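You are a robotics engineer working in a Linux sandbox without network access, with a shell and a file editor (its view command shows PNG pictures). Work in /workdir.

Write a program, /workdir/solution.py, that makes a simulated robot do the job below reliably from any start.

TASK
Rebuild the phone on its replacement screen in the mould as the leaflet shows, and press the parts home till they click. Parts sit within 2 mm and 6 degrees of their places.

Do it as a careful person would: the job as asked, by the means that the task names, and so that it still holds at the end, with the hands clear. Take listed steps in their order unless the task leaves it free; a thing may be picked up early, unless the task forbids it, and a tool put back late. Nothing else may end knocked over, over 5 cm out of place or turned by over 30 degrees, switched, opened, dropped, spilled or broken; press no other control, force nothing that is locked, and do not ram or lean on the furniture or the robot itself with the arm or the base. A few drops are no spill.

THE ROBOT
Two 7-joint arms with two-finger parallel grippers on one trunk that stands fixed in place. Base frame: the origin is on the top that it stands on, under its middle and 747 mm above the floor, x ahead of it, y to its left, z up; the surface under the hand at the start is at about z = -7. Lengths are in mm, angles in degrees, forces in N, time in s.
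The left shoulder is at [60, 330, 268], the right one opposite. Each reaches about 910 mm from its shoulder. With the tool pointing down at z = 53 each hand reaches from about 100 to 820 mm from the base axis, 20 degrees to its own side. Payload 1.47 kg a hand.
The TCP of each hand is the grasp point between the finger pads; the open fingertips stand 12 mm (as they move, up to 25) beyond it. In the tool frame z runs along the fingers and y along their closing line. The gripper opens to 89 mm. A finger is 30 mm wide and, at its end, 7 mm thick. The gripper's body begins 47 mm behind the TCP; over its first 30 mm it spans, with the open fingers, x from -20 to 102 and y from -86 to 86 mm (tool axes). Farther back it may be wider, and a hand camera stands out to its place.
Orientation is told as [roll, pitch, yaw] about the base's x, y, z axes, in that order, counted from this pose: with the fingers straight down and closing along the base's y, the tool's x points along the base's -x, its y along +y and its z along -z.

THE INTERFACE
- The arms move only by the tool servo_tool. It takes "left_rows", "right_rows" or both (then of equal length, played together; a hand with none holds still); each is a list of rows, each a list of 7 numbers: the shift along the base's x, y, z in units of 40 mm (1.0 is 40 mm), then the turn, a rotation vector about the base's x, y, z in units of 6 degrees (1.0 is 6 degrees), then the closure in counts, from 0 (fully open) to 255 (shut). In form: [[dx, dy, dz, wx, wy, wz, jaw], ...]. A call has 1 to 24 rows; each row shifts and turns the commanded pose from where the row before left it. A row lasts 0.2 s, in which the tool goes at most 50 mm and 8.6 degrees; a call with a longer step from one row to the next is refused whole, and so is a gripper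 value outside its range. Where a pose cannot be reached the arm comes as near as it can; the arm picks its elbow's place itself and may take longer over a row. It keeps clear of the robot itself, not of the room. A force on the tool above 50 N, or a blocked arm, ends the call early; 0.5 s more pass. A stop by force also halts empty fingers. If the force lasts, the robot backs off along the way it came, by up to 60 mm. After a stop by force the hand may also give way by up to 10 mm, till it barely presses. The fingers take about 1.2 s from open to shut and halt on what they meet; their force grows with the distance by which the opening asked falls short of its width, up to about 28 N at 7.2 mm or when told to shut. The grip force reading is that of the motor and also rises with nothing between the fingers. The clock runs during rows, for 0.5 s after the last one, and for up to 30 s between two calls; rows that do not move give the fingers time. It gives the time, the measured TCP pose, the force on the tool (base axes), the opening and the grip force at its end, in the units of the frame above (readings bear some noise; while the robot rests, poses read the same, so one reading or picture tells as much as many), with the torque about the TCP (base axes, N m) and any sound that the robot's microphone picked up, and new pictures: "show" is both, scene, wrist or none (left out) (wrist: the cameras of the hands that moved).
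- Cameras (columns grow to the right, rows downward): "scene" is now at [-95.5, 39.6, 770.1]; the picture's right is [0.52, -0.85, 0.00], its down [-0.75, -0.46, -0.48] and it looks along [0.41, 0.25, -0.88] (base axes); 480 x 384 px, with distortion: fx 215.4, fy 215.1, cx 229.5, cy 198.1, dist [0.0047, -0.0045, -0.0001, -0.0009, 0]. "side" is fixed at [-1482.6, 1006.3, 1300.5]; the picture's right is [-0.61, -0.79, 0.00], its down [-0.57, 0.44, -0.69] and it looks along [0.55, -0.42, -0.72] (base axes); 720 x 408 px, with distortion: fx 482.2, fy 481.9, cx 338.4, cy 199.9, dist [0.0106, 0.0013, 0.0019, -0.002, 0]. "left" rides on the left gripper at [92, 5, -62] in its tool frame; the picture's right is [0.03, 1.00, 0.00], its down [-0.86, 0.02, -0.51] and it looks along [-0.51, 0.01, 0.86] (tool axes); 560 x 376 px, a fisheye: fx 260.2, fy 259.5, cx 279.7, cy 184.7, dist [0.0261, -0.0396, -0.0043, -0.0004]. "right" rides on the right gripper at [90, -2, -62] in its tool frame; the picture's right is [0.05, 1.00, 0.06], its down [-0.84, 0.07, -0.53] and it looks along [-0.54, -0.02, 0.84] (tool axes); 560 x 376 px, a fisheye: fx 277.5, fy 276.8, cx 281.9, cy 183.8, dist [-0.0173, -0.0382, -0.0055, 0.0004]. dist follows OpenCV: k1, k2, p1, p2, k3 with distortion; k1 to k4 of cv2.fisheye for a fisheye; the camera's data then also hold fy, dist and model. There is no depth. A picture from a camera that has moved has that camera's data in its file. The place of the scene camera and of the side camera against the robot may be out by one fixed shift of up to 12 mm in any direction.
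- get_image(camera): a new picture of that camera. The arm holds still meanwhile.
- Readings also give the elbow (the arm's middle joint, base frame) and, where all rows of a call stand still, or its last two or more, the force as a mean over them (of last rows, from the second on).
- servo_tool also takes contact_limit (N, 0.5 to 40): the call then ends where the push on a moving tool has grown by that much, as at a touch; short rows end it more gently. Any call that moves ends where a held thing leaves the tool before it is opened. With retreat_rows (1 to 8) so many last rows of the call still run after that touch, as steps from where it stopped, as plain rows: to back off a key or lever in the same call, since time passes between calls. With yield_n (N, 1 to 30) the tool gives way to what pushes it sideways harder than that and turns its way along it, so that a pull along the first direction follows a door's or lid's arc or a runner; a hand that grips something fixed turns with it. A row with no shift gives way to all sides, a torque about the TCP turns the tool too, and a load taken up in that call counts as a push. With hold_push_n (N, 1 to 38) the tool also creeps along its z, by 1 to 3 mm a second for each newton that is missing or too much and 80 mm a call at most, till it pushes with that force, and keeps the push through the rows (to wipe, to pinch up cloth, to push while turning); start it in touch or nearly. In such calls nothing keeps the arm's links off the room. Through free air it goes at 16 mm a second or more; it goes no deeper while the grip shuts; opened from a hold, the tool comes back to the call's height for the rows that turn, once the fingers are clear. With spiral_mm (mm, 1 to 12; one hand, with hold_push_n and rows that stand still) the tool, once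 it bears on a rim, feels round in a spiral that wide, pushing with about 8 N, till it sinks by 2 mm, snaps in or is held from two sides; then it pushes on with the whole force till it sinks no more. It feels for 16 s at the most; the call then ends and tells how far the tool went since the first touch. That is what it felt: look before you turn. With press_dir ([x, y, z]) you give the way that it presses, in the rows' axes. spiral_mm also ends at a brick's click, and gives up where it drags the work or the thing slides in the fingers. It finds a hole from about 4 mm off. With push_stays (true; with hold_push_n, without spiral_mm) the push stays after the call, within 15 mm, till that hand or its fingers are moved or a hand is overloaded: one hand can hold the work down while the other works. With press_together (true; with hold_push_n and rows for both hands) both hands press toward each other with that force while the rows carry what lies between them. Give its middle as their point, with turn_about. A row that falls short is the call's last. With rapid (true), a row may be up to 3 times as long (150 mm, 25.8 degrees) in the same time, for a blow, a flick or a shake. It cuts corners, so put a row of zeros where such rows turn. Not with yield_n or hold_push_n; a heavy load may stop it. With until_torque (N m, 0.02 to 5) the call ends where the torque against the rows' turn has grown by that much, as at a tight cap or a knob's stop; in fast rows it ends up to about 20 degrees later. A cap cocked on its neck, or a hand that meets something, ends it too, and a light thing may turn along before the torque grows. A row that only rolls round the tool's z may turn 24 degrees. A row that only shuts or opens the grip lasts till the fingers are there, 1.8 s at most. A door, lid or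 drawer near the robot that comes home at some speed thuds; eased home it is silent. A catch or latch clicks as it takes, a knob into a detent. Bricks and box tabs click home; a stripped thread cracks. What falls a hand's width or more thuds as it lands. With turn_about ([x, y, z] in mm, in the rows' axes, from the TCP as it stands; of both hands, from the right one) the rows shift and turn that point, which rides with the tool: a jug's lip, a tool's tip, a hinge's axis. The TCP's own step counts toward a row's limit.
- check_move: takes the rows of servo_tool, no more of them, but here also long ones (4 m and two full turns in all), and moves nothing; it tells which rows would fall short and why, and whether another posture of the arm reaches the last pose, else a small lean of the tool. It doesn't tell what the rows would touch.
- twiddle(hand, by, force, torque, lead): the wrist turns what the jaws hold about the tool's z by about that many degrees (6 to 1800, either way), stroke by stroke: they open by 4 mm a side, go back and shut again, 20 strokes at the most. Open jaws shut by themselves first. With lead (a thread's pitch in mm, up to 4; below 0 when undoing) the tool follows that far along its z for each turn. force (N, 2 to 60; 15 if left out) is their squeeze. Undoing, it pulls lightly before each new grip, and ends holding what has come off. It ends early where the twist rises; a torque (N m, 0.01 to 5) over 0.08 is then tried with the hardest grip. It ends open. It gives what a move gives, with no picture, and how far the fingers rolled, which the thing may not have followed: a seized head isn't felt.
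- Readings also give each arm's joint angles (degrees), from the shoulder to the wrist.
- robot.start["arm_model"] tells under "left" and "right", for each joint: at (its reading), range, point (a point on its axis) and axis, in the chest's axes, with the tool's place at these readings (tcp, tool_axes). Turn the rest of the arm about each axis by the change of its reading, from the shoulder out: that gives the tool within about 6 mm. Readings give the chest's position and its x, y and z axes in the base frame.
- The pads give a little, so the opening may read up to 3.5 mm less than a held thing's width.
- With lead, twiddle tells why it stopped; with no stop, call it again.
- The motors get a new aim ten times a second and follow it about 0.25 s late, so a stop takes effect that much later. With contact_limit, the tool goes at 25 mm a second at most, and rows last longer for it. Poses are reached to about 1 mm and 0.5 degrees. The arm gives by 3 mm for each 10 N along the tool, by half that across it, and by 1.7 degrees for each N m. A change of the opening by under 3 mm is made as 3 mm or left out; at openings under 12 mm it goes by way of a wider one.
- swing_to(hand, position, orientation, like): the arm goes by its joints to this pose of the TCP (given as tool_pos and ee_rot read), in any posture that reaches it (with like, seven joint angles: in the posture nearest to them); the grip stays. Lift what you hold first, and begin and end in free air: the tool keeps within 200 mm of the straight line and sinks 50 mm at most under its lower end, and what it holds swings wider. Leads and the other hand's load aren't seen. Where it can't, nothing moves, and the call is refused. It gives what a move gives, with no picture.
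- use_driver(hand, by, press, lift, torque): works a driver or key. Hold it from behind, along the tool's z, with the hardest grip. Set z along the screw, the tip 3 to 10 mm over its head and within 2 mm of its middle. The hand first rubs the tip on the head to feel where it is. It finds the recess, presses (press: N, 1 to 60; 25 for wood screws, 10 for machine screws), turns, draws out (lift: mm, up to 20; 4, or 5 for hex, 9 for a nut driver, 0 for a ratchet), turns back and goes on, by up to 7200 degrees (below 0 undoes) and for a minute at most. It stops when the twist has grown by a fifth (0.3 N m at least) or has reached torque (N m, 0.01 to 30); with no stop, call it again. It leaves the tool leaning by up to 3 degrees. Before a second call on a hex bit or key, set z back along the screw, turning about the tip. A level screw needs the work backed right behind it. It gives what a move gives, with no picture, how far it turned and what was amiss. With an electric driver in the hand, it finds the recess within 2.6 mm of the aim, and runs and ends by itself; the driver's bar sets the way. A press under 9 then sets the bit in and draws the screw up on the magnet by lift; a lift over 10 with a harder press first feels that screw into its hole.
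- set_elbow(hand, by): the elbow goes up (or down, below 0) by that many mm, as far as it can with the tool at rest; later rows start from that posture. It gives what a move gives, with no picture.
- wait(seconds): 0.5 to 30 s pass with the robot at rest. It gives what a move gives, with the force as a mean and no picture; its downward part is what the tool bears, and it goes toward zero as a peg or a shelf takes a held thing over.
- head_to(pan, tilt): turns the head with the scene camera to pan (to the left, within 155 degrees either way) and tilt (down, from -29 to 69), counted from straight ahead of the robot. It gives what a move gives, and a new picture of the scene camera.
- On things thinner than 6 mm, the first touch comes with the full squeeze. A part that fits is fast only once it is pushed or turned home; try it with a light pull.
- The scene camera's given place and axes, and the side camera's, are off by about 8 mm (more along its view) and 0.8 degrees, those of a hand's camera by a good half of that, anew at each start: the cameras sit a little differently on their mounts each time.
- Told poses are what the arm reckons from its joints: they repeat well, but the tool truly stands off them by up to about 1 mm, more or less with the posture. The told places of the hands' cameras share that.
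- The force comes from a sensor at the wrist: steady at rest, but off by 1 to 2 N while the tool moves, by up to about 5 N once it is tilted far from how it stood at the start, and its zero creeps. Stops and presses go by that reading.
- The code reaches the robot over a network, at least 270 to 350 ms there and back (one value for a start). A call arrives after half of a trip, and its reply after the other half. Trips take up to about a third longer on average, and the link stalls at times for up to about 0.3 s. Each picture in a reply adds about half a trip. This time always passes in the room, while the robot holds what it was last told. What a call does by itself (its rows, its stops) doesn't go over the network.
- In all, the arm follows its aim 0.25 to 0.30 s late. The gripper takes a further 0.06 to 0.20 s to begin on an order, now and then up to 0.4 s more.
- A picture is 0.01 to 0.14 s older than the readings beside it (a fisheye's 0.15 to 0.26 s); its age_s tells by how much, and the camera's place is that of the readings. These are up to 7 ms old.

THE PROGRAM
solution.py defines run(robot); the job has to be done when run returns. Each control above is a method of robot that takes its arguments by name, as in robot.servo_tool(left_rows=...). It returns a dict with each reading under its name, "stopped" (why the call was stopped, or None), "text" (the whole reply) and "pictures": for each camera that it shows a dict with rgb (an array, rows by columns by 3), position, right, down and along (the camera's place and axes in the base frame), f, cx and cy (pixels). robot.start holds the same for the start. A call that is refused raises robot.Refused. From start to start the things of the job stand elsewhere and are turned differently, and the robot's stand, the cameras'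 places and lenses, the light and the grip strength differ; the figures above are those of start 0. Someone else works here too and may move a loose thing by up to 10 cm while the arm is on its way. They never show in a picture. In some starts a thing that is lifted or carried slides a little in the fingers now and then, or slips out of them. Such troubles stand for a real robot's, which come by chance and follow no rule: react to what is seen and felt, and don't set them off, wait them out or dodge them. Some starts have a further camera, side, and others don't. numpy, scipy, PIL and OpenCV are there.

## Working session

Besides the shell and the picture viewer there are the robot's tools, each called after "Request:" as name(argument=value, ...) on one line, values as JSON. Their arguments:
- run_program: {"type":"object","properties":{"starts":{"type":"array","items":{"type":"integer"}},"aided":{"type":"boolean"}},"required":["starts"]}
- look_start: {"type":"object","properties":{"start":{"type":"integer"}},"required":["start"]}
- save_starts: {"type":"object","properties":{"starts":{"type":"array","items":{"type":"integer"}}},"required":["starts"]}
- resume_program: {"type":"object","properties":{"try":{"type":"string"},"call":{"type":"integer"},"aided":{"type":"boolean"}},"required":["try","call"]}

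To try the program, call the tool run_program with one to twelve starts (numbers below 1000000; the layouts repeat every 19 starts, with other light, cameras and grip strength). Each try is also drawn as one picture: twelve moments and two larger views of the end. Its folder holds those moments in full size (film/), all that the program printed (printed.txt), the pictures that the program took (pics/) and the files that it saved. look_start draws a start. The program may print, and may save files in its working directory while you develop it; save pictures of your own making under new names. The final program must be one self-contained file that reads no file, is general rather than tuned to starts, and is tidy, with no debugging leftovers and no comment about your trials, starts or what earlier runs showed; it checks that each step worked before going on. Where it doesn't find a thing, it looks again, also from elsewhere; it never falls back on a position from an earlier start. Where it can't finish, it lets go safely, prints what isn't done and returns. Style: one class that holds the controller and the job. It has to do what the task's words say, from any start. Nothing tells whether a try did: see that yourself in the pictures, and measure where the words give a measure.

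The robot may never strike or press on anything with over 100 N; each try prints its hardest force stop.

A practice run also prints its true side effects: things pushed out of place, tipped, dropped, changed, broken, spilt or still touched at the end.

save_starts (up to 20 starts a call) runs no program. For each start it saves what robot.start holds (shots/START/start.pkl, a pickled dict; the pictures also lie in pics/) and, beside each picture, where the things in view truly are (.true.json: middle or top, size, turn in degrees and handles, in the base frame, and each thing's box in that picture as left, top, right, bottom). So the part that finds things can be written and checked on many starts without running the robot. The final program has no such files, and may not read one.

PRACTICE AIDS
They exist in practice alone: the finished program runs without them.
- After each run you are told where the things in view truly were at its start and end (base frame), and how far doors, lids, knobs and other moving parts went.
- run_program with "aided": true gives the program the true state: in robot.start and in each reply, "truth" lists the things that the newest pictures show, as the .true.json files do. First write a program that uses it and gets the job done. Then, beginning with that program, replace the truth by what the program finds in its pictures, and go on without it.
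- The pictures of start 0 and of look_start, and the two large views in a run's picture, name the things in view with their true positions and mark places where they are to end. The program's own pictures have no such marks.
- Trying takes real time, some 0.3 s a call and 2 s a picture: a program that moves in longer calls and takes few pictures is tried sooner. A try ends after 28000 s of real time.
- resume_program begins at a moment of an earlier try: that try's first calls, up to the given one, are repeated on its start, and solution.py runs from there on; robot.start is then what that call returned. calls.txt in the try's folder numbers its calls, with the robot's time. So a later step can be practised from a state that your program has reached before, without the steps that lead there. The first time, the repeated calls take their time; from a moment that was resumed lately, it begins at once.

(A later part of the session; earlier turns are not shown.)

```bash
cd /workdir; cat > summ.py <<'E'
import json,glob,pickle
names=set()
for s in range(19):
    T={}
    for f in glob.glob(f'shots/{s}/pics/*.true.json'):
        for t in json.load(open(f))['things']:
            T[(t['name'],tuple(t.get('centre',t.get('top',[]))))]=t
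    d=pickle.load(open(f'shots/{s}/start.pkl','rb'))
    print('==',s,d['left_tool_pos'],d['right_tool_pos'],d['head pan, tilt'],list(d['pictures']))
    for k in sorted(T):
        t=T[k]; print('   %-20s'%t['name'],t.get('centre'),t['size'],t['yaw'],t['tilt'],t['foot_top_z'],{a:b for a,b in t.items() if a not in('name','centre','size','yaw','tilt','foot_top_z','box')})
E
python3 summ.py | head -230
```

```text
== 0 [322.9, 471.6, 258.4] [459.4, 57.0, 255.4] [31.6, 61.5] ['scene', 'right', 'left', 'side']
   battery carton       [594.0, 679.0, 88.0] [144.0, 94.0, 38.0] -103.0 0 [69.0, 107.0] {}
   battery carton       [596.0, 688.0, 50.0] [144.0, 94.0, 38.0] -109.0 0 [31.0, 69.0] {}
   black loudspeaker    [159.0, 108.0, 10.0] [17.0, 33.0, 3.0] 101.0 0 [9.0, 11.0] {}
   blue rear cover      [280.0, 618.0, 7.0] [119.0, 57.0, 4.0] -17.0 0 [5.0, 10.0] {}
   blue socket board    [174.0, 45.0, 10.0] [17.0, 35.0, 2.0] 126.0 0 [9.0, 11.0] {}
   coin motor           [295.0, -57.0, 10.0] [10.0, 10.0, 3.0] 88.0 0 [9.0, 12.0] {}
   component rest       [225.0, 29.0, 1.0] [248.0, 161.0, 16.0] -73.0 0 [-7.0, 9.0] {}
   flat battery         [241.0, 114.0, 11.0] [58.0, 46.0, 4.0] -73.0 0 [9.0, 13.0] {}
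   green main board     [267.0, 38.0, 10.0] [31.0, 51.0, 2.0] -52.0 0 [9.0, 11.0] {}
   leaflet              [536.0, 251.0, 117.0] [392.0, 180.0, 248.0] -73.0 0 [-7.0, 241.0] {}
   middle frame         [248.0, 445.0, 10.0] [119.0, 57.0, 3.0] 145.0 0 [9.0, 12.0] {}
   replacement screen   [263.0, 535.0, 10.0] [119.0, 57.0, 2.0] 166.0 0 [9.0, 11.0] {}
   shell rest           [262.0, 531.0, 1.0] [267.0, 146.0, 16.0] -102.0 0 [-7.0, 9.0] {}
   small earpiece       [193.0, -14.0, 10.0] [7.0, 13.0, 3.0] 91.0 0 [9.0, 12.0] {}
   square camera        [214.0, -66.0, 11.0] [11.0, 11.0, 5.0] -93.0 0 [9.0, 14.0] {}
   steel shield         [283.0, -13.0, 9.0] [18.0, 50.0, 2.0] -84.0 0 [9.0, 10.0] {}
== 1 [455.8, -80.3, 265.5] [413.8, -489.2, 281.4] [-5.4, 67.1] ['scene', 'right', 'left', 'side']
   black loudspeaker    [328.0, -322.0, 7.0] [17.0, 32.0, 3.0] 113.0 0 [6.0, 9.0] {}
   blue rear cover      [102.0, 182.0, 6.0] [118.0, 56.0, 4.0] -153.0 0 [4.0, 8.0] {}
   blue socket board    [297.0, -265.0, 7.0] [17.0, 34.0, 2.0] -62.0 0 [6.0, 8.0] {}
   coin motor           [387.0, -443.0, 8.0] [9.0, 9.0, 3.0] -78.0 0 [6.0, 9.0] {}
   component rest       [382.0, -332.0, -1.0] [279.0, 174.0, 15.0] -63.0 0 [-9.0, 6.0] {}
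   flat battery         [385.0, -226.0, 8.0] [57.0, 45.0, 4.0] 135.0 0 [6.0, 10.0] {}
   green main board     [426.0, -315.0, 7.0] [31.0, 50.0, 2.0] -48.0 0 [6.0, 8.0] {}
   leaflet              [519.0, -27.0, 117.0] [396.0, 182.0, 250.0] -49.0 0 [-9.0, 242.0] {}
   middle frame         [197.0, 28.0, 9.0] [118.0, 56.0, 3.0] 29.0 0 [7.0, 10.0] {}
   replacement screen   [155.0, 113.0, 8.0] [118.0, 56.0, 2.0] 47.0 0 [7.0, 9.0] {}
   shell rest           [150.0, 109.0, -1.0] [265.0, 137.0, 16.0] -58.0 0 [-9.0, 7.0] {}
   small earpiece       [358.0, -386.0, 7.0] [7.0, 13.0, 3.0] -53.0 0 [6.0, 9.0] {}
   square camera        [476.0, -417.0, 8.0] [10.0, 10.0, 5.0] -56.0 0 [6.0, 11.0] {}
   steel shield         [449.0, -370.0, 7.0] [18.0, 49.0, 2.0] 107.0 0 [6.0, 8.0] {}
== 2 [453.1, 95.6, 242.1] [452.2, -367.1, 243.4] [-13.9, 62.7] ['scene', 'right', 'left', 'side']
   battery carton       [583.0, 223.0, 15.0] [144.0, 99.0, 38.0] -97.0 0 [-4.0, 33.0] {}
   battery carton       [583.0, 223.0, 90.0] [144.0, 99.0, 38.0] -98.0 0 [71.0, 108.0] {}
   battery carton       [584.0, 232.0, 52.0] [144.0, 99.0, 38.0] -104.0 0 [33.0, 71.0] {}
   black loudspeaker    [229.0, 6.0, 13.0] [17.0, 33.0, 3.0] 71.0 0 [11.0, 14.0] {}
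   blue rear cover      [317.0, -525.0, 9.0] [120.0, 57.0, 4.0] -176.0 0 [7.0, 11.0] {}
   blue socket board    [280.0, 60.0, 12.0] [17.0, 35.0, 2.0] 19.0 0 [11.0, 13.0] {}
   coin motor           [325.0, 224.0, 13.0] [10.0, 10.0, 3.0] 41.0 0 [11.0, 15.0] {}
   flat battery         [170.0, 77.0, 14.0] [58.0, 46.0, 4.0] 47.0 0 [11.0, 16.0] {}
   green main board     [247.0, 149.0, 12.0] [31.0, 51.0, 2.0] 36.0 0 [11.0, 14.0] {}
   leaflet              [599.0, -155.0, 123.0] [401.0, 184.0, 253.0] -90.0 0 [-4.0, 249.0] {}
   middle frame         [308.0, -434.0, 12.0] [120.0, 57.0, 3.0] -173.0 0 [10.0, 14.0] {}
   replacement screen   [301.0, -339.0, 12.0] [120.0, 57.0, 2.0] -173.0 0 [10.0, 13.0] {}
   shell rest           [307.0, -429.0, 3.0] [283.0, 149.0, 15.0] 95.0 0 [-4.0, 10.0] {}
   small earpiece       [330.0, 107.0, 13.0] [7.0, 14.0, 3.0] 45.0 0 [11.0, 14.0] {}
   square camera        [380.0, 153.0, 14.0] [11.0, 11.0, 5.0] -117.0 0 [11.0, 16.0] {}
   steel shield         [284.0, 188.0, 12.0] [18.0, 50.0, 2.0] 33.0 0 [11.0, 13.0] {}
== 3 [398.5, 525.8, 287.9] [462.1, 22.8, 322.7] [7.5, 61.9] ['scene', 'right', 'left', 'side']
   black loudspeaker    [471.0, 389.0, 13.0] [18.0, 34.0, 3.0] 65.0 0 [12.0, 15.0] {}
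   blue rear cover      [213.0, 10.0, 10.0] [123.0, 59.0, 5.0] 140.0 0 [8.0, 12.0] {}
   blue socket board    [517.0, 433.0, 13.0] [18.0, 36.0, 2.0] 41.0 0 [12.0, 14.0] {}
   coin motor           [439.0, 237.0, 13.0] [10.0, 10.0, 3.0] 48.0 0 [12.0, 15.0] {}
   component rest       [483.0, 340.0, 4.0] [248.0, 170.0, 15.0] -137.0 0 [-3.0, 12.0] {}
   flat battery         [571.0, 358.0, 14.0] [60.0, 48.0, 5.0] 21.0 0 [12.0, 16.0] {}
   green main board     [503.0, 304.0, 13.0] [32.0, 53.0, 2.0] -148.0 0 [12.0, 14.0] {}
   leaflet              [582.0, 71.0, 122.0] [394.0, 181.0, 249.0] -137.0 0 [-3.0, 246.0] {}
   middle frame         [81.0, -135.0, 13.0] [123.0, 59.0, 4.0] 140.0 0 [11.0, 15.0] {}
   replacement screen   [144.0, -64.0, 12.0] [123.0, 59.0, 2.0] 135.0 0 [11.0, 14.0] {}
   small earpiece       [428.0, 350.0, 13.0] [7.0, 14.0, 3.0] -137.0 0 [12.0, 15.0] {}
   square camera        [388.0, 313.0, 14.0] [11.0, 11.0, 5.0] 47.0 0 [12.0, 17.0] {}
   steel shield         [470.0, 269.0, 13.0] [19.0, 52.0, 2.0] -161.0 0 [12.0, 14.0] {}
== 4 [387.7, 51.8, 277.9] [439.9, -487.1, 287.8] [0.2, 64.0] ['scene', 'right', 'left', 'side']
   battery carton       [550.0, 370.0, 95.0] [142.0, 100.0, 40.0] -87.0 0 [75.0, 115.0] {}
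   battery carton       [550.0, 380.0, 55.0] [142.0, 100.0, 40.0] -93.0 0 [35.0, 75.0] {}
   black loudspeaker    [209.0, -240.0, 11.0] [18.0, 33.0, 3.0] 90.0 0 [10.0, 13.0] {}
   blue rear cover      [325.0, 328.0, 8.0] [122.0, 58.0, 5.0] 157.0 0 [6.0, 10.0] {}
   blue socket board    [226.0, -289.0, 11.0] [18.0, 35.0, 2.0] -89.0 0 [10.0, 12.0] {}
   coin motor           [357.0, -380.0, 12.0] [10.0, 10.0, 3.0] -81.0 0 [10.0, 13.0] {}
   component rest       [280.0, -303.0, 3.0] [241.0, 163.0, 15.0] -68.0 0 [-5.0, 10.0] {}
   flat battery         [286.0, -211.0, 12.0] [59.0, 47.0, 5.0] -72.0 0 [10.0, 14.0] {}
   green main board     [321.0, -297.0, 11.0] [32.0, 52.0, 2.0] -79.0 0 [10.0, 12.0] {}
   leaflet              [560.0, 37.0, 124.0] [406.0, 186.0, 257.0] -87.0 0 [-5.0, 252.0] {}
   middle frame         [281.0, 247.0, 11.0] [122.0, 58.0, 4.0] 148.0 0 [9.0, 13.0] {}
   replacement screen   [232.0, 170.0, 10.0] [122.0, 58.0, 2.0] -33.0 0 [9.0, 12.0] {}
   shell rest           [278.0, 246.0, 2.0] [276.0, 134.0, 14.0] -121.0 0 [-5.0, 9.0] {}
   small earpiece       [253.0, -349.0, 11.0] [7.0, 14.0, 3.0] -68.0 0 [10.0, 13.0] {}
   square camera        [275.0, -398.0, 12.0] [11.0, 11.0, 5.0] -78.0 0 [10.0, 15.0] {}
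   steel shield         [334.0, -332.0, 11.0] [19.0, 51.0, 2.0] -68.0 0 [10.0, 12.0] {}
== 5 [68.4, 730.5, 246.0] [455.0, 83.8, 254.5] [24.9, 64.0] ['scene', 'right', 'left', 'side']
   black loudspeaker    [187.0, 23.0, 9.0] [17.0, 33.0, 3.0] -116.0 0 [7.0, 10.0] {}
   blue rear cover      [315.0, 612.0, 6.0] [119.0, 57.0, 4.0] -178.0 0 [4.0, 8.0] {}
   blue socket board    [214.0, 83.0, 8.0] [17.0, 35.0, 2.0] 59.0 0 [7.0, 9.0] {}
   component rest       [220.0, -26.0, 0.0] [278.0, 181.0, 14.0] -112.0 0 [-7.0, 7.0] {}
   flat battery         [298.0, 45.0, 9.0] [58.0, 46.0, 4.0] 58.0 0 [7.0, 11.0] {}
   green main board     [261.0, -50.0, 8.0] [31.0, 51.0, 2.0] -112.0 0 [7.0, 9.0] {}
   leaflet              [623.0, 277.0, 116.0] [390.0, 179.0, 247.0] -93.0 0 [-7.0, 239.0] {}
   middle frame         [318.0, 529.0, 9.0] [119.0, 57.0, 3.0] 6.0 0 [7.0, 10.0] {}
   replacement screen   [309.0, 432.0, 8.0] [119.0, 57.0, 2.0] -177.0 0 [7.0, 9.0] {}
   shell rest           [315.0, 526.0, 0.0] [261.0, 143.0, 14.0] -94.0 0 [-7.0, 7.0] {}
   square camera        [224.0, -151.0, 10.0] [11.0, 11.0, 5.0] 70.0 0 [7.0, 12.0] {}
   steel shield         [243.0, -102.0, 8.0] [18.0, 50.0, 2.0] -84.0 0 [7.0, 9.0] {}
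== 6 [68.4, 730.3, 312.5] [462.2, 24.8, 297.3] [27.2, 62.8] ['scene', 'right', 'left', 'side']
   black loudspeaker    [204.0, 608.0, 15.0] [18.0, 34.0, 3.0] -92.0 0 [13.0, 16.0] {}
   blue rear cover      [226.0, 55.0, 11.0] [123.0, 59.0, 5.0] 13.0 0 [9.0, 13.0] {}
   blue socket board    [206.0, 670.0, 14.0] [18.0, 36.0, 2.0] 69.0 0 [13.0, 15.0] {}
   coin motor           [282.0, 452.0, 15.0] [10.0, 10.0, 3.0] 105.0 0 [13.0, 16.0] {}
   component rest       [246.0, 569.0, 6.0] [273.0, 179.0, 15.0] -95.0 0 [-2.0, 13.0] {}
   flat battery         [300.0, 651.0, 15.0] [60.0, 48.0, 5.0] 75.0 0 [13.0, 18.0] {}
   green main board     [293.0, 555.0, 14.0] [32.0, 53.0, 2.0] -87.0 0 [13.0, 16.0] {}
   leaflet              [583.0, 167.0, 124.0] [397.0, 182.0, 251.0] -101.0 0 [-2.0, 249.0] {}
   middle frame         [235.0, -38.0, 14.0] [123.0, 59.0, 4.0] 19.0 0 [12.0, 16.0] {}
   replacement screen   [251.0, -127.0, 13.0] [123.0, 59.0, 2.0] -159.0 0 [12.0, 15.0] {}
   shell rest           [239.0, -37.0, 5.0] [267.0, 130.0, 14.0] -85.0 0 [-2.0, 12.0] {}
   square camera        [194.0, 476.0, 16.0] [11.0, 11.0, 5.0] -90.0 0 [13.0, 18.0] {}
   steel shield         [288.0, 509.0, 14.0] [19.0, 52.0, 2.0] 90.0 0 [13.0, 15.0] {}
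== 7 [359.4, 337.4, 315.6] [462.3, -22.0, 257.7] [23.5, 63.7] ['scene', 'right', 'left', 'side']
   battery carton       [666.0, 498.0, 95.0] [139.0, 94.0, 40.0] -117.0 0 [75.0, 115.0] {}
   battery carton       [670.0, 506.0, 55.0] [139.0, 94.0, 40.0] -123.0 0 [35.0, 75.0] {}
   black loudspeaker    [201.0, -11.0, 12.0] [17.0, 32.0, 3.0] 88.0 0 [10.0, 13.0] {}
   blue rear cover      [365.0, 539.0, 10.0] [118.0, 56.0, 4.0] -31.0 0 [8.0, 12.0] {}
   blue socket board    [194.0, -79.0, 11.0] [17.0, 34.0, 2.0] -102.0 0 [10.0, 13.0] {}
   coin motor           [175.0, -200.0, 12.0] [9.0, 9.0, 3.0] 56.0 0 [10.0, 14.0] {}
   component rest       [233.0, -111.0, 3.0] [253.0, 173.0, 15.0] -98.0 0 [-5.0, 10.0] {}
   flat battery         [293.0, -32.0, 13.0] [57.0, 46.0, 4.0] -101.0 0 [10.0, 15.0] {}
   green main board     [275.0, -127.0, 12.0] [31.0, 50.0, 2.0] -110.0 0 [10.0, 13.0] {}
   leaflet              [563.0, 182.0, 132.0] [434.0, 199.0, 274.0] -110.0 0 [-5.0, 270.0] {}
   middle frame         [311.0, 461.0, 13.0] [118.0, 56.0, 3.0] 118.0 0 [11.0, 15.0] {}
   replacement screen   [253.0, 370.0, 12.0] [118.0, 56.0, 2.0] 125.0 0 [11.0, 13.0] {}
   shell rest           [312.0, 457.0, 3.0] [293.0, 148.0, 16.0] -125.0 0 [-5.0, 11.0] {}
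   small earpiece       [184.0, -139.0, 12.0] [7.0, 13.0, 3.0] 99.0 0 [10.0, 13.0] {}
   square camera        [262.0, -221.0, 13.0] [10.0, 10.0, 5.0] -98.0 0 [10.0, 15.0] {}
   steel shield         [271.0, -167.0, 11.0] [18.0, 49.0, 2.0] 97.0 0 [10.0, 12.0] {}
== 8 [68.7, 730.3, 320.1] [389.7, 39.4, 287.7] [34.7, 63.6] ['scene', 'right', 'left', 'side']
   black loudspeaker    [144.0, 62.0, 16.0] [17.0, 32.0, 3.0] 81.0 0 [14.0, 17.0] {}
   blue rear cover      [231.0, 686.0, 14.0] [116.0, 55.0, 4.0] 179.0 0 [12.0, 16.0] {}
   blue socket board    [143.0, 126.0, 15.0] [17.0, 34.0, 2.0] -74.0 0 [14.0, 16.0] {}
   coin motor           [144.0, -54.0, 16.0] [9.0, 9.0, 3.0] 76.0 0 [14.0, 17.0] {}
   component rest       [190.0, 37.0, 7.0] [243.0, 183.0, 15.0] -89.0 0 [0.0, 14.0] {}
   flat battery         [241.0, 113.0, 16.0] [56.0, 45.0, 4.0] 114.0 0 [14.0, 19.0] {}
   green main board     [236.0, 28.0, 15.0] [30.0, 49.0, 2.0] -103.0 0 [14.0, 16.0] {}
   leaflet              [464.0, 173.0, 142.0] [452.0, 207.0, 286.0] -100.0 0 [0.0, 285.0] {}
   middle frame         [220.0, 517.0, 17.0] [116.0, 55.0, 3.0] -23.0 0 [15.0, 19.0] {}
   replacement screen   [223.0, 601.0, 16.0] [116.0, 55.0, 2.0] -1.0 0 [15.0, 17.0] {}
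   shell rest           [227.0, 603.0, 7.0] [260.0, 139.0, 16.0] -93.0 0 [0.0, 15.0] {}
   small earpiece       [144.0, 4.0, 16.0] [7.0, 13.0, 3.0] 75.0 0 [14.0, 17.0] {}
   square camera        [239.0, -63.0, 17.0] [10.0, 10.0, 5.0] -77.0 0 [14.0, 19.0] {}
   steel shield         [239.0, -16.0, 15.0] [18.0, 48.0, 2.0] 100.0 0 [14.0, 16.0] {}
== 9 [528.7, -4.9, 282.3] [254.4, -680.4, 329.9] [2.7, 62.4] ['scene', 'right', 'left', 'side']
   black loudspeaker    [228.0, -203.0, 12.0] [17.0, 32.0, 3.0] -89.0 0 [10.0, 13.0] {}
   blue rear cover      [248.0, 343.0, 9.0] [118.0, 56.0, 4.0] 34.0 0 [7.0, 11.0] {}
   blue socket board    [222.0, -269.0, 11.0] [17.0, 34.0, 2.0] 85.0 0 [10.0, 12.0] {}
   coin motor           [217.0, -382.0, 12.0] [10.0, 10.0, 3.0] -84.0 0 [10.0, 13.0] {}
   flat battery         [319.0, -217.0, 12.0] [57.0, 46.0, 4.0] 86.0 0 [10.0, 14.0] {}
   green main board     [313.0, -304.0, 11.0] [31.0, 50.0, 2.0] -95.0 0 [10.0, 12.0] {}
   leaflet              [544.0, -41.0, 128.0] [419.0, 192.0, 265.0] -90.0 0 [-4.0, 260.0] {}
   middle frame         [310.0, 268.0, 12.0] [118.0, 56.0, 3.0] -134.0 0 [10.0, 14.0] {}
   replacement screen   [357.0, 187.0, 11.0] [118.0, 56.0, 2.0] 38.0 0 [10.0, 12.0] {}
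   small earpiece       [220.0, -326.0, 12.0] [7.0, 13.0, 3.0] -82.0 0 [10.0, 13.0] {}
   square camera        [304.0, -399.0, 13.0] [10.0, 10.0, 5.0] -93.0 0 [10.0, 15.0] {}
   steel shield         [309.0, -351.0, 11.0] [18.0, 49.0, 2.0] -94.0 0 [10.0, 12.0] {}
== 10 [462.2, -10.9, 247.0] [389.0, -356.8, 283.5] [-3.2, 60.7] ['scene', 'right', 'left', 'side']
   battery carton       [586.0, 373.0, 55.0] [149.0, 98.0, 38.0] -88.0 0 [36.0, 74.0] {}
   battery carton       [587.0, 363.0, 93.0] [149.0, 98.0, 38.0] -82.0 0 [74.0, 112.0] {}
   black loudspeaker    [232.0, -215.0, 14.0] [17.0, 32.0, 3.0] 63.0 0 [13.0, 16.0] {}
   blue rear cover      [226.0, 329.0, 12.0] [118.0, 56.0, 4.0] 176.0 0 [10.0, 14.0] {}
   blue socket board    [214.0, -276.0, 14.0] [17.0, 34.0, 2.0] -104.0 0 [13.0, 15.0] {}
   coin motor           [255.0, -438.0, 15.0] [10.0, 10.0, 3.0] 72.0 0 [13.0, 16.0] {}
   component rest       [246.0, -321.0, 5.0] [262.0, 176.0, 16.0] -108.0 0 [-3.0, 13.0] {}
   flat battery         [314.0, -249.0, 15.0] [57.0, 46.0, 4.0] 62.0 0 [13.0, 17.0] {}
   green main board     [289.0, -331.0, 14.0] [31.0, 51.0, 2.0] 94.0 0 [13.0, 15.0] {}
   leaflet              [506.0, -44.0, 139.0] [448.0, 206.0, 283.0] -90.0 0 [-3.0, 281.0] {}
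   middle frame         [211.0, 145.0, 15.0] [118.0, 56.0, 3.0] -11.0 0 [13.0, 16.0] {}
   replacement screen   [220.0, 240.0, 14.0] [118.0, 56.0, 2.0] -22.0 0 [13.0, 15.0] {}
   shell rest           [221.0, 235.0, 5.0] [263.0, 144.0, 16.0] -94.0 0 [-3.0, 13.0] {}
   small earpiece       [192.0, -340.0, 15.0] [7.0, 13.0, 3.0] -108.0 0 [13.0, 16.0] {}
   square camera        [173.0, -400.0, 16.0] [10.0, 10.0, 5.0] -102.0 0 [13.0, 18.0] {}
   steel shield         [270.0, -391.0, 14.0] [18.0, 50.0, 2.0] 71.0 0 [13.0, 15.0] {}
== 11 [68.4, 730.3, 273.1] [388.7, 48.1, 315.2] [32.4, 64.3] ['scene', 'right', 'left', 'side']
   black loudspeaker    [180.0, 157.0, 9.0] [18.0, 33.0, 3.0] 94.0 0 [7.0, 10.0] {}
   blue rear cover      [240.0, 636.0, 6.0] [121.0, 57.0, 4.0] 8.0 0 [4.0, 9.0] {}
   blue socket board    [161.0, 100.0, 8.0] [18.0, 35.0, 2.0] 48.0 0 [7.0, 9.0] {}
   coin motor           [117.0, -31.0, 9.0] [10.0, 10.0, 3.0] 90.0 0 [7.0, 10.0] {}
   component rest       [190.0, 51.0, 0.0] [275.0, 166.0, 14.0] -109.0 0 [-7.0, 7.0] {}
   flat battery         [260.0, 117.0, 9.0] [58.0, 47.0, 4.0] 65.0 0 [7.0, 12.0] {}
   green main board     [225.0, 28.0, 8.0] [31.0, 52.0, 2.0] -97.0 0 [7.0, 9.0] {}
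   leaflet              [492.0, 313.0, 125.0] [419.0, 192.0, 264.0] -85.0 0 [-7.0, 258.0] {}
   middle frame         [250.0, 540.0, 9.0] [121.0, 57.0, 4.0] 2.0 0 [7.0, 11.0] {}
   replacement screen   [253.0, 457.0, 9.0] [121.0, 57.0, 2.0] 7.0 0 [7.0, 10.0] {}
   shell rest           [247.0, 542.0, 0.0] [269.0, 135.0, 14.0] -84.0 0 [-7.0, 7.0] {}
   small earpiece       [138.0, 30.0, 9.0] [7.0, 14.0, 3.0] 52.0 0 [7.0, 10.0] {}
   square camera        [195.0, -68.0, 10.0] [11.0, 11.0, 5.0] -106.0 0 [7.0, 12.0] {}
   steel shield         [215.0, -17.0, 8.0] [19.0, 51.0, 2.0] 59.0 0 [7.0, 9.0] {}
== 12 [386.2, 68.3, 317.8] [348.0, -304.8, 348.8] [2.8, 65.9] ['scene', 'right', 'left', 'side']
   black loudspeaker    [221.0, -238.0, 11.0] [18.0, 33.0, 3.0] 62.0 0 [9.0, 12.0] {}
   blue rear cover      [219.0, 371.0, 7.0] [122.0, 58.0, 5.0] 6.0 0 [5.0, 10.0] {}
   blue socket board    [242.0, -182.0, 10.0] [18.0, 35.0, 2.0] -110.0 0 [9.0, 11.0] {}
   coin motor           [272.0, -401.0, 11.0] [10.0, 10.0, 3.0] 65.0 0 [9.0, 12.0] {}
   component rest       [257.0, -283.0, 2.0] [257.0, 176.0, 15.0] -107.0 0 [-6.0, 9.0] {}
   flat battery         [322.0, -219.0, 11.0] [59.0, 47.0, 5.0] 95.0 0 [9.0, 14.0] {}
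   green main board     [300.0, -304.0, 10.0] [32.0, 52.0, 2.0] -104.0 0 [9.0, 11.0] {}
   leaflet              [572.0, -26.0, 117.0] [389.0, 178.0, 246.0] -94.0 0 [-6.0, 240.0] {}
   middle frame         [221.0, 176.0, 10.0] [122.0, 58.0, 4.0] -4.0 0 [9.0, 12.0] {}
   replacement screen   [222.0, 268.0, 10.0] [122.0, 58.0, 2.0] -164.0 0 [9.0, 11.0] {}
   shell rest           [223.0, 272.0, 1.0] [285.0, 141.0, 15.0] -88.0 0 [-6.0, 9.0] {}
   small earpiece       [203.0, -302.0, 11.0] [7.0, 14.0, 3.0] 72.0 0 [9.0, 12.0] {}
   square camera        [183.0, -359.0, 12.0] [11.0, 11.0, 5.0] 91.0 0 [9.0, 14.0] {}
   steel shield         [280.0, -348.0, 10.0] [19.0, 51.0, 2.0] -117.0 0 [9.0, 11.0] {}
== 13 [68.8, 730.7, 326.4] [523.5, 32.0, 272.5] [30.3, 63.5] ['scene', 'right', 'left', 'side']
   black loudspeaker    [211.0, 10.0, 8.0] [18.0, 33.0, 3.0] -74.0 0 [7.0, 10.0] {}
   blue rear cover      [207.0, 578.0, 4.0] [122.0, 58.0, 5.0] -164.0 0 [2.0, 6.0] {}
   blue socket board    [210.0, 68.0, 8.0] [18.0, 35.0, 2.0] -67.0 0 [7.0, 9.0] {}
   coin motor           [224.0, -108.0, 8.0] [10.0, 10.0, 3.0] -71.0 0 [7.0, 10.0] {}
   component rest       [257.0, -15.0, -1.0] [245.0, 159.0, 16.0] -85.0 0 [-9.0, 7.0] {}
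   flat battery         [292.0, 70.0, 9.0] [59.0, 47.0, 5.0] -90.0 0 [7.0, 11.0] {}
   green main board     [298.0, -17.0, 8.0] [32.0, 52.0, 2.0] -85.0 0 [7.0, 9.0] {}
   leaflet              [470.0, 100.0, 118.0] [404.0, 185.0, 255.0] -86.0 0 [-9.0, 246.0] {}
   middle frame         [234.0, 484.0, 7.0] [122.0, 58.0, 4.0] 17.0 0 [5.0, 9.0] {}
   replacement screen   [257.0, 383.0, 6.0] [122.0, 58.0, 2.0] -7.0 0 [5.0, 7.0] {}
   shell rest           [234.0, 479.0, -2.0] [298.0, 131.0, 14.0] -76.0 0 [-9.0, 5.0] {}
   small earpiece       [219.0, -52.0, 8.0] [7.0, 14.0, 3.0] -85.0 0 [7.0, 10.0] {}
   square camera        [305.0, -113.0, 9.0] [11.0, 11.0, 5.0] -63.0 0 [7.0, 12.0] {}
   steel shield         [303.0, -67.0, 8.0] [19.0, 51.0, 2.0] 86.0 0 [7.0, 8.0] {}
== 14 [461.7, -21.8, 340.5] [427.9, -427.4, 334.7] [-3.0, 63.5] ['scene', 'right', 'left', 'side']
   black loudspeaker    [241.0, -321.0, 9.0] [17.0, 32.0, 3.0] -80.0 0 [8.0, 11.0] {}
   blue rear cover      [229.0, 319.0, 8.0] [118.0, 56.0, 4.0] 35.0 0 [6.0, 10.0] {}
   blue socket board    [242.0, -248.0, 9.0] [17.0, 34.0, 2.0] 101.0 0 [8.0, 10.0] {}
   coin motor           [237.0, -453.0, 9.0] [10.0, 10.0, 3.0] 105.0 0 [8.0, 11.0] {}
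   component rest       [285.0, -352.0, 1.0] [278.0, 178.0, 14.0] -91.0 0 [-6.0, 8.0] {}
   flat battery         [337.0, -262.0, 10.0] [57.0, 46.0, 4.0] 102.0 0 [8.0, 12.0] {}
   green main board     [334.0, -359.0, 9.0] [31.0, 51.0, 2.0] -68.0 0 [8.0, 10.0] {}
   leaflet              [522.0, -125.0, 119.0] [396.0, 182.0, 250.0] -84.0 0 [-6.0, 244.0] {}
   middle frame         [281.0, 247.0, 11.0] [118.0, 56.0, 3.0] 36.0 0 [9.0, 13.0] {}
   replacement screen   [343.0, 178.0, 10.0] [118.0, 56.0, 2.0] 26.0 0 [9.0, 12.0] {}
   small earpiece       [238.0, -388.0, 9.0] [7.0, 13.0, 3.0] -103.0 0 [8.0, 11.0] {}
   square camera        [328.0, -469.0, 10.0] [10.0, 10.0, 5.0] 101.0 0 [8.0, 13.0] {}
   steel shield         [328.0, -412.0, 9.0] [18.0, 50.0, 2.0] 67.0 0 [8.0, 10.0] {}
== 15 [386.3, 64.8, 311.6] [436.8, -389.0, 318.6] [-4.3, 59.5] ['scene', 'right', 'left', 'side']
   black loudspeaker    [297.0, -186.0, 13.0] [17.0, 33.0, 3.0] -119.0 0 [11.0, 14.0] {}Exception ignored on flushing sys.stdout:
BrokenPipeError: [Errno 32] Broken pipe
```

```bash
cd /workdir; mkdir -p v; python3 -c "
import cv2,numpy as np
ims=[cv2.imread(f'shots/{s}/pics/000_scene.png') for s in range(12)]
print([i.shape for i in ims])
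cv2.imwrite('v/a.png',np.vstack([np.hstack(ims[i:i+4]) for i in (0,4,8)]))
"
```

```text
[(384, 480, 3), (384, 480, 3), (384, 480, 3), (384, 480, 3), (384, 480, 3), (384, 480, 3), (384, 480, 3), (384, 480, 3), (384, 480, 3), (384, 480, 3), (384, 480, 3), (384, 480, 3)]
```

View /workdir/v/a.png

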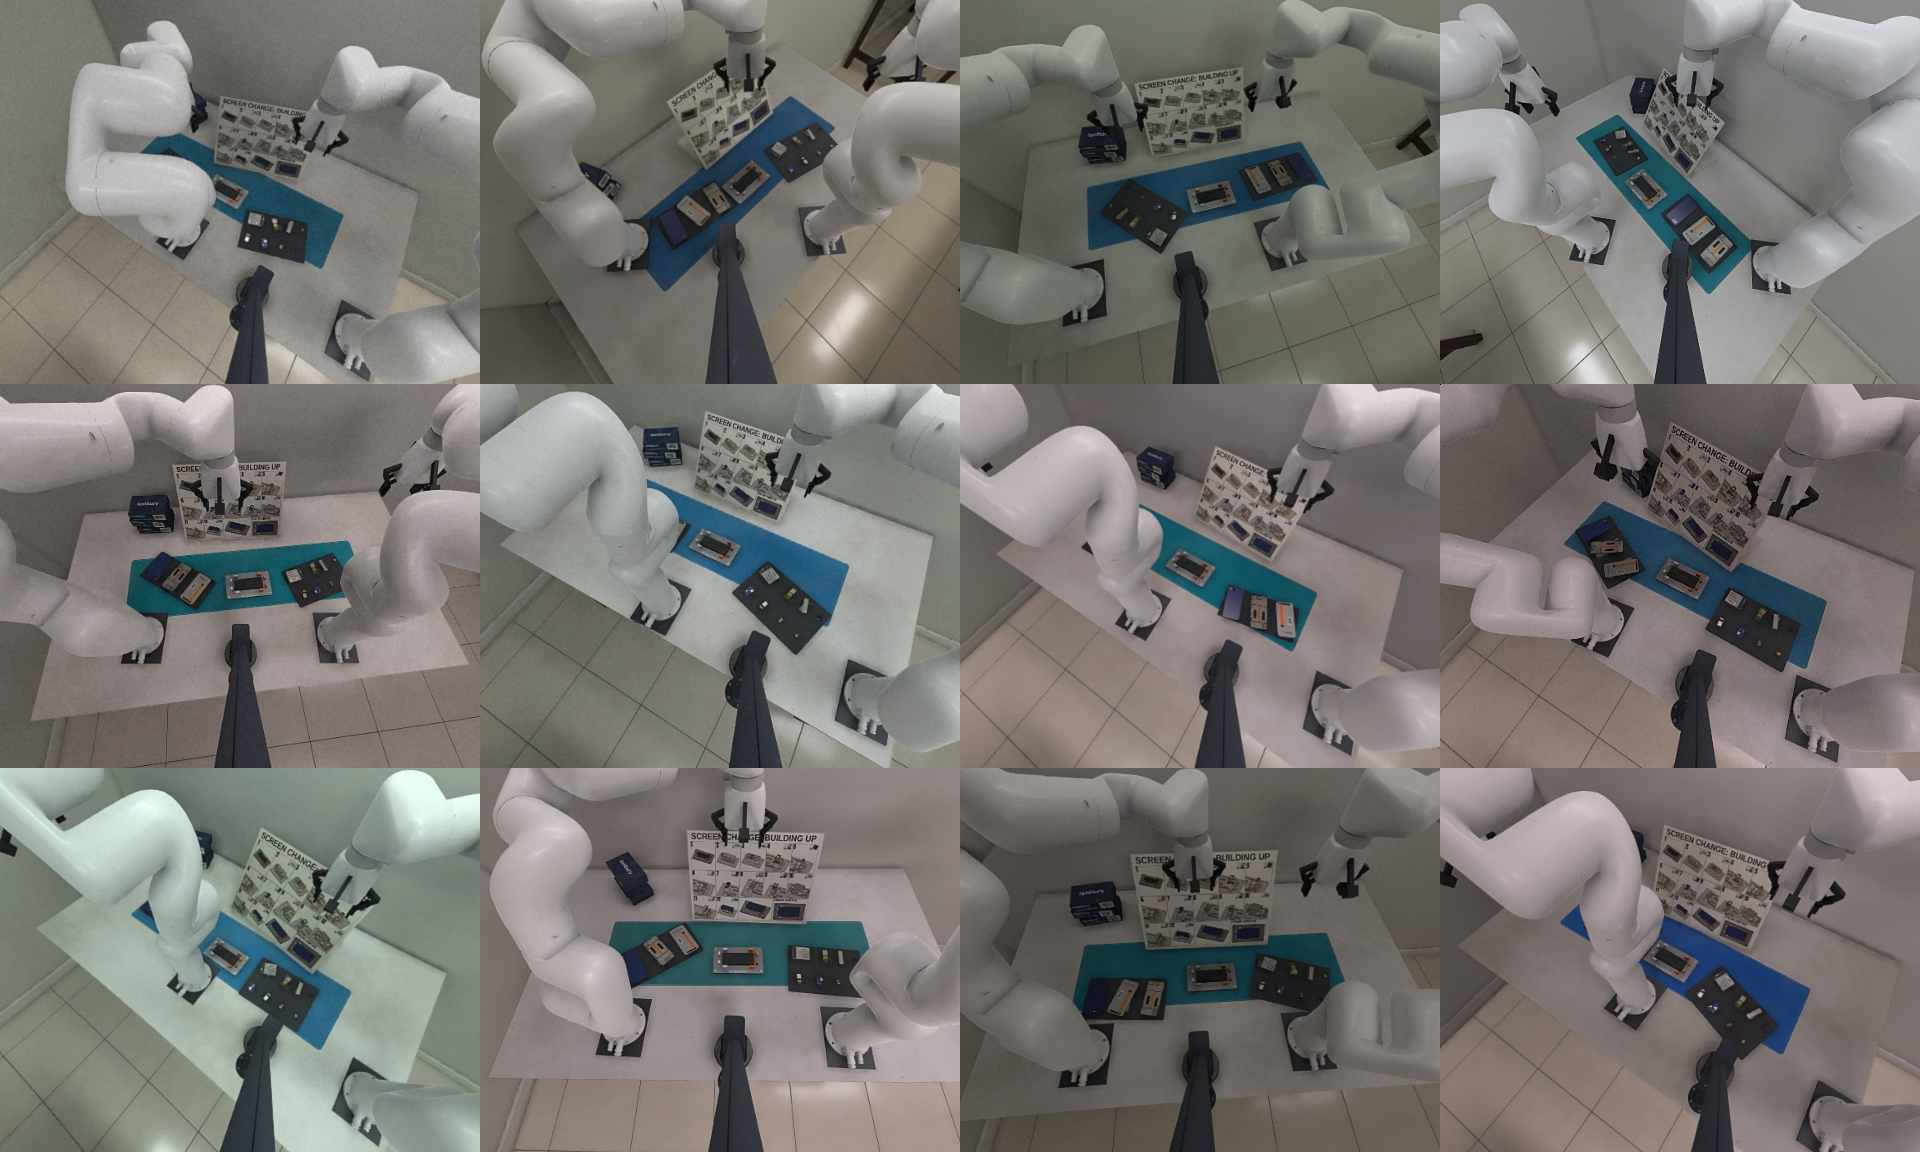

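```bash
cd /workdir; python3 summ.py | tail -64; cat > base.py <<'E'
import numpy as np, cv2, pickle, time
from scipy.spatial.transform import Rotation as Rot
R0=np.diag([-1.,1,-1])
class Dev:
    def __init__(s,robot):
        s.r=robot; s.last=robot.start; s.jaw={'left':0,'right':0}; s.n=0
    def pose(s,h):
        return np.array(s.last[h+'_tool_pos'],float), Rot.from_euler('xyz',s.last[h+'_ee_rot'],degrees=True)
    def rows(s,h,rows,**k):
        for i in range(0,len(rows),24):
            s.last=s.r.servo_tool(**{h+'_rows':[[float(x) for x in r] for r in rows[i:i+24]]},**k)
            if s.last['stopped']: print('STOP',s.last['stopped']); break
        return s.last
    def go(s,h,p,R=None,step=45,**k):
        p0,r0=s.pose(h)
        if R is None: R=r0
        if not isinstance(R,Rot): R=Rot.from_euler('xyz',R,degrees=True)
        d=np.array(p,float)-p0; w=(R*r0.inv()).as_rotvec(degrees=True)
        n=int(max(1,np.ceil(np.linalg.norm(d)/step),np.ceil(np.linalg.norm(w)/8)))
        row=list(d/n/40)+list(w/n/6)+[s.jaw[h]]
        return s.rows(h,[row]*n,**k)
    def pic(s,cam,name):
        o=s.r.get_image(camera=cam)
        p=dict(o['pictures'][cam]); p['truth']=o.get('truth'); p['read']={k:v for k,v in s.last.items() if k not in('pictures','truth','arm_model')}
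        pickle.dump(p,open(f'{name}.pkl','wb'))
        return o
E
cat > e1.py <<'E'
def run(robot):
    d=Dev(robot)
    print(robot.start['truth'])
    h='left'
    p,_=d.pose(h)
    print(d.go(h,[p[0],p[1],340])['text'])
    d.go(h,[300,0,340]); print(d.last['text'])
    o=d.pic(h,'top'); print(o['text']); print(o['truth'])
    d.go(h,[330,-40,250],[0,-35,0]); print(d.last['text'])
    d.pic(h,'leaf')
    for i,(y,z,x) in enumerate([(90,290,440),(0,290,440),(-80,290,440),(-170,290,440),(-170,215,415),(-80,215,415),(0,215,415),(90,215,415),(90,150,390),(0,150,390),(-80,150,390),(-170,150,390)]):
        d.go(h,[x,y,z],[0,-35,0]); print(d.pose(h)[0])
        d.pic(h,f'leaf{i}')
    d.go(h,[340,-40,150],[0,0,0]); print(d.pic(h,'mould0')['truth'])
    d.go(h,[380,-40,80],[0,0,0]); print(d.pic(h,'mould1')['truth'])
    print(d.pic('scene','scene')['truth'])
E
cat base.py e1.py > solution.py
```

```text
   steel shield         [328.0, -412.0, 9.0] [18.0, 50.0, 2.0] 67.0 0 [8.0, 10.0] {}
== 15 [386.3, 64.8, 311.6] [436.8, -389.0, 318.6] [-4.3, 59.5] ['scene', 'right', 'left', 'side']
   black loudspeaker    [297.0, -186.0, 13.0] [17.0, 33.0, 3.0] -119.0 0 [11.0, 14.0] {}
   blue rear cover      [293.0, 380.0, 12.0] [119.0, 56.0, 4.0] -1.0 0 [9.0, 14.0] {}
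   blue socket board    [269.0, -256.0, 12.0] [17.0, 34.0, 2.0] 51.0 0 [11.0, 13.0] {}
   coin motor           [219.0, -379.0, 13.0] [10.0, 10.0, 3.0] -127.0 0 [11.0, 14.0] {}
   component rest       [297.0, -301.0, 4.0] [280.0, 162.0, 15.0] -113.0 0 [-3.0, 11.0] {}
   flat battery         [372.0, -234.0, 13.0] [57.0, 46.0, 4.0] 68.0 0 [11.0, 16.0] {}
   green main board     [331.0, -328.0, 12.0] [31.0, 51.0, 2.0] -131.0 0 [11.0, 13.0] {}
   leaflet              [595.0, 0.0, 132.0] [427.0, 196.0, 270.0] -82.0 0 [-3.0, 267.0] {}
   middle frame         [286.0, 202.0, 14.0] [119.0, 56.0, 3.0] 21.0 0 [13.0, 16.0] {}
   replacement screen   [290.0, 285.0, 14.0] [119.0, 56.0, 2.0] 16.0 0 [13.0, 15.0] {}
   shell rest           [290.0, 289.0, 5.0] [267.0, 144.0, 16.0] -90.0 0 [-3.0, 13.0] {}
   small earpiece       [244.0, -319.0, 13.0] [7.0, 13.0, 3.0] -108.0 0 [11.0, 14.0] {}
   square camera        [293.0, -426.0, 14.0] [11.0, 11.0, 5.0] 64.0 0 [11.0, 16.0] {}
   steel shield         [312.0, -369.0, 12.0] [18.0, 50.0, 2.0] -109.0 0 [11.0, 13.0] {}
== 16 [376.6, 107.3, 291.6] [388.8, -251.5, 330.5] [3.5, 62.1] ['scene', 'right', 'left', 'side']
   black loudspeaker    [211.0, -250.0, 11.0] [17.0, 33.0, 3.0] 80.0 0 [10.0, 13.0] {}
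   blue rear cover      [391.0, 419.0, 10.0] [120.0, 57.0, 4.0] 169.0 0 [8.0, 12.0] {}
   blue socket board    [205.0, -174.0, 11.0] [17.0, 35.0, 2.0] 110.0 0 [10.0, 12.0] {}
   coin motor           [215.0, -379.0, 12.0] [10.0, 10.0, 3.0] 98.0 0 [10.0, 13.0] {}
   component rest       [253.0, -276.0, 3.0] [275.0, 172.0, 15.0] -87.0 0 [-5.0, 10.0] {}
   flat battery         [295.0, -180.0, 12.0] [58.0, 46.0, 4.0] -64.0 0 [10.0, 14.0] {}
   green main board     [298.0, -279.0, 11.0] [31.0, 51.0, 2.0] -77.0 0 [10.0, 12.0] {}
   leaflet              [562.0, -62.0, 135.0] [443.0, 203.0, 280.0] -97.0 0 [-5.0, 275.0] {}
   middle frame         [358.0, 334.0, 13.0] [120.0, 57.0, 3.0] -28.0 0 [11.0, 15.0] {}
   replacement screen   [332.0, 250.0, 12.0] [120.0, 57.0, 2.0] 169.0 0 [11.0, 13.0] {}
   shell rest           [360.0, 332.0, 3.0] [273.0, 140.0, 16.0] -109.0 0 [-5.0, 11.0] {}
   small earpiece       [211.0, -315.0, 12.0] [7.0, 14.0, 3.0] -87.0 0 [10.0, 13.0] {}
   square camera        [306.0, -386.0, 12.0] [11.0, 11.0, 5.0] -66.0 0 [10.0, 15.0] {}
   steel shield         [299.0, -337.0, 11.0] [18.0, 50.0, 2.0] 88.0 0 [10.0, 12.0] {}
== 17 [308.4, 474.1, 310.1] [389.4, 40.8, 340.8] [22.2, 60.7] ['scene', 'right', 'left', 'side']
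   battery carton       [574.0, 661.0, 55.0] [150.0, 93.0, 39.0] -80.0 0 [35.0, 75.0] {}
   battery carton       [576.0, 652.0, 15.0] [150.0, 93.0, 39.0] -73.0 0 [-4.0, 35.0] {}
   battery carton       [576.0, 652.0, 94.0] [150.0, 93.0, 39.0] -74.0 0 [75.0, 114.0] {}
   black loudspeaker    [255.0, 1.0, 13.0] [18.0, 34.0, 3.0] -125.0 0 [11.0, 14.0] {}
   blue rear cover      [319.0, 628.0, 9.0] [123.0, 58.0, 5.0] 174.0 0 [7.0, 11.0] {}
   blue socket board    [258.0, 66.0, 12.0] [18.0, 36.0, 2.0] -76.0 0 [11.0, 13.0] {}
   component rest       [299.0, -35.0, 3.0] [272.0, 162.0, 16.0] -92.0 0 [-4.0, 11.0] {}
   flat battery         [339.0, 49.0, 14.0] [59.0, 47.0, 5.0] 102.0 0 [11.0, 16.0] {}
   green main board     [344.0, -46.0, 12.0] [32.0, 52.0, 2.0] -96.0 0 [11.0, 14.0] {}
   leaflet              [548.0, 152.0, 123.0] [404.0, 185.0, 255.0] -84.0 0 [-4.0, 251.0] {}
   middle frame         [306.0, 540.0, 12.0] [123.0, 58.0, 4.0] 2.0 0 [10.0, 14.0] {}
   replacement screen   [289.0, 452.0, 11.0] [123.0, 58.0, 2.0] -171.0 0 [10.0, 13.0] {}
   shell rest           [304.0, 540.0, 3.0] [263.0, 149.0, 15.0] -101.0 0 [-4.0, 10.0] {}
   small earpiece       [257.0, -69.0, 13.0] [7.0, 14.0, 3.0] 84.0 0 [11.0, 14.0] {}
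   square camera        [254.0, -131.0, 14.0] [11.0, 11.0, 5.0] 98.0 0 [11.0, 16.0] {}
   steel shield         [339.0, -97.0, 12.0] [19.0, 51.0, 2.0] 75.0 0 [11.0, 13.0] {}
== 18 [251.2, 682.0, 244.3] [461.8, -36.0, 257.1] [1.5, 66.4] ['scene', 'right', 'left', 'side']
   battery carton       [573.0, 461.0, 56.0] [145.0, 100.0, 38.0] -59.0 0 [37.0, 75.0] {}
   battery carton       [578.0, 453.0, 95.0] [145.0, 100.0, 38.0] -53.0 0 [75.0, 114.0] {}
   black loudspeaker    [288.0, 194.0, 16.0] [18.0, 33.0, 3.0] -73.0 0 [15.0, 18.0] {}
   blue rear cover      [230.0, -348.0, 13.0] [121.0, 58.0, 4.0] 3.0 0 [11.0, 16.0] {}
   blue socket board    [278.0, 258.0, 16.0] [18.0, 35.0, 2.0] -99.0 0 [15.0, 17.0] {}
   coin motor           [259.0, 387.0, 16.0] [10.0, 10.0, 3.0] 89.0 0 [15.0, 18.0] {}
   flat battery         [193.0, 198.0, 17.0] [59.0, 47.0, 4.0] 96.0 0 [15.0, 19.0] {}
   green main board     [179.0, 289.0, 16.0] [32.0, 52.0, 2.0] 100.0 0 [15.0, 17.0] {}
   leaflet              [538.0, -45.0, 123.0] [392.0, 180.0, 247.0] -94.0 0 [-1.0, 246.0] {}
   middle frame         [200.0, -142.0, 16.0] [121.0, 58.0, 4.0] 0.0 0 [15.0, 18.0] {}
   replacement screen   [210.0, -246.0, 16.0] [121.0, 58.0, 2.0] -161.0 0 [15.0, 17.0] {}
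   shell rest           [215.0, -245.0, 7.0] [300.0, 152.0, 15.0] 97.0 0 [-1.0, 15.0] {}
   small earpiece       [268.0, 327.0, 16.0] [7.0, 14.0, 3.0] 99.0 0 [15.0, 18.0] {}
   square camera        [163.0, 386.0, 17.0] [11.0, 11.0, 5.0] 102.0 0 [15.0, 20.0] {}
   steel shield         [172.0, 329.0, 16.0] [19.0, 51.0, 2.0] -72.0 0 [15.0, 17.0] {}
```

Request:
run_program(starts=[9], aided=true)

```text
start 9: the program ran to its end; ended at 33 s after 34 calls; force stops 0; side effects: none; picture: runs/002_start9/film.png
truly, at the start (base frame, mm): replacement screen middle [357.0, 187.0, 11.0], turned 38.0 degrees; small earpiece middle [220.0, -326.0, 12.0], turned -82.0 degrees; coin motor middle [217.0, -382.0, 12.0], turned -84.0 degrees; middle frame middle [310.0, 268.0, 12.0], turned -134.0 degrees; green main board middle [313.0, -304.0, 11.0], turned -95.0 degrees; square camera middle [304.0, -399.0, 13.0], turned -93.0 degrees; blue socket board middle [222.0, -269.0, 11.0], turned 85.0 degrees; black loudspeaker middle [228.0, -203.0, 12.0], turned -89.0 degrees; flat battery middle [319.0, -217.0, 12.0], turned 86.0 degrees; steel shield middle [309.0, -351.0, 11.0], turned -94.0 degrees; blue rear cover middle [248.0, 343.0, 9.0], turned 34.0 degrees; leaflet middle [544.0, -41.0, 128.0], turned -90.0 degrees
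truly, at the end (base frame, mm): replacement screen middle [357.0, 187.0, 11.0], turned 38.0 degrees; small earpiece middle [220.0, -326.0, 12.0], turned -82.0 degrees; coin motor middle [217.0, -382.0, 12.0], turned -84.0 degrees; middle frame middle [310.0, 268.0, 12.0], turned -134.0 degrees; green main board middle [313.0, -304.0, 11.0], turned -95.0 degrees; square camera middle [304.0, -399.0, 13.0], turned -93.0 degrees; blue socket board middle [222.0, -269.0, 11.0], turned 85.0 degrees; black loudspeaker middle [228.0, -203.0, 12.0], turned -89.0 degrees; flat battery middle [319.0, -217.0, 12.0], turned 86.0 degrees; steel shield middle [309.0, -351.0, 11.0], turned -94.0 degrees; blue rear cover middle [248.0, 343.0, 9.0], turned 34.0 degrees; leaflet middle [544.0, -41.0, 128.0], turned -90.0 degrees; component rest middle [266.0, -295.0, 3.0], turned -93.0 degrees; shell rest middle [305.0, 267.0, 3.0], turned -55.0 degrees
 'centre': [248.0, 343.0, 9.0], 'size': [118.0, 56.0, 4.0], 'yaw': 34.0, 'tilt': 0, 'foot_top_z': [7.0, 11.0]}, {'name': 'leaflet', 'centre': [544.0, -41.0, 128.0], 'size': [419.0, 192.0, 265.0], 'yaw': -90.0, 'tilt': 0, 'foot_top_z': [-4.0, 260.0]}, {'name': 'component rest', 'centre': [266.0, -295.0, 3.0], 'size': [244.0, 171.0, 14.0], 'yaw': -93.0, 'tilt': 0, 'foot_top_z': [-4.0, 10.0]}, {'name': 'shell rest', 'centre': [305.0, 267.0, 3.0], 'size': [275.0, 139.0, 14.0], 'yaw': -55.0, 'tilt': 0, 'foot_top_z': [-4.0, 10.0]}]
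[{'name': 'replacement screen', 'centre': [357.0, 187.0, 11.0], 'size': [118.0, 56.0, 2.0], 'yaw': 38.0, 'tilt': 0, 'foot_top_z': [10.0, 12.0]}, {'name': 'small earpiece', 'centre': [220.0, -326.0, 12.0], 'size': [7.0, 13.0, 3.0], 'yaw': -82.0, 'tilt': 0, 'foot_top_z': [10.0, 13.0]}, {'name': 'coin motor', 'centre': [217.0, -382.0, 12.0], 'size': [10.0, 10.0, 3.0], 'yaw': -84.0, 'tilt': 0, 'foot_top_z': [10.0, 13.0]}, {'name': 'middle frame', 'centre': [310.0, 268.0, 12.0], 'size': [118.0, 56.0, 3.0], 'yaw': -134.0, 'tilt': 0, 'foot_top_z': [10.0, 14.0]}, {'name': 'green main board', 'centre': [313.0, -304.0, 11.0], 'size': [31.0, 50.0, 2.0], 'yaw': -95.0, 'tilt': 0, 'foot_top_z': [10.0, 12.0]}, {'name': 'square camera', 'centre': [304.0, -399.0, 13.0], 'size': [10.0, 10.0, 5.0], 'yaw': -93.0, 'tilt': 0, 'foot_top_z': [10.0, 15.0]}, {'name': 'blue socket board', 'centre': [222.0, -269.0, 11.0], 'size': [17.0, 34.0, 2.0], 'yaw': 85.0, 'tilt': 0, 'foot_top_z': [10.0, 12.0]}, {'name': 'black loudspeaker', 'centre': [228.0, -203.0, 12.0], 'size': [17.0, 32.0, 3.0], 'yaw': -89.0, 'tilt': 0, 'foot_top_z': [10.0, 13.0]}, {'name': 'flat battery', 'centre': [319.0, -217.0, 12.0], 'size': [57.0, 46.0, 4.0], 'yaw': 86.0, 'tilt': 0, 'foot_top_z': [10.0, 14.0]}, {'name': 'steel shield', 'centre': [309.0, -351.0, 11.0], 'size': [18.0, 49.0, 2.0], 'yaw': -94.0, 'tilt': 0, 'foot_top_z': [10.0, 12.0]}, {'name': 'blue rear cover', 'centre': [248.0, 343.0, 9.0], 'size': [118.0, 56.0, 4.0], 'yaw': 34.0, 'tilt': 0, 'foot_top_z': [7.0, 11.0]}, {'name': 'leaflet', 'centre': [544.0, -41.0, 128.0], 'size': [419.0, 192.0, 265.0], 'yaw': -90.0, 'tilt': 0, 'foot_top_z': [-4.0, 260.0]}, {'name': 'component rest', 'centre': [266.0, -295.0, 3.0], 'size': [244.0, 171.0, 14.0], 'yaw': -93.0, 'tilt': 0,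 'foot_top_z': [-4.0, 10.0]}, {'name': 'shell rest', 'centre': [305.0, 267.0, 3.0], 'size': [275.0, 139.0, 14.0], 'yaw': -55.0, 'tilt': 0, 'foot_top_z': [-4.0, 10.0]}]
```

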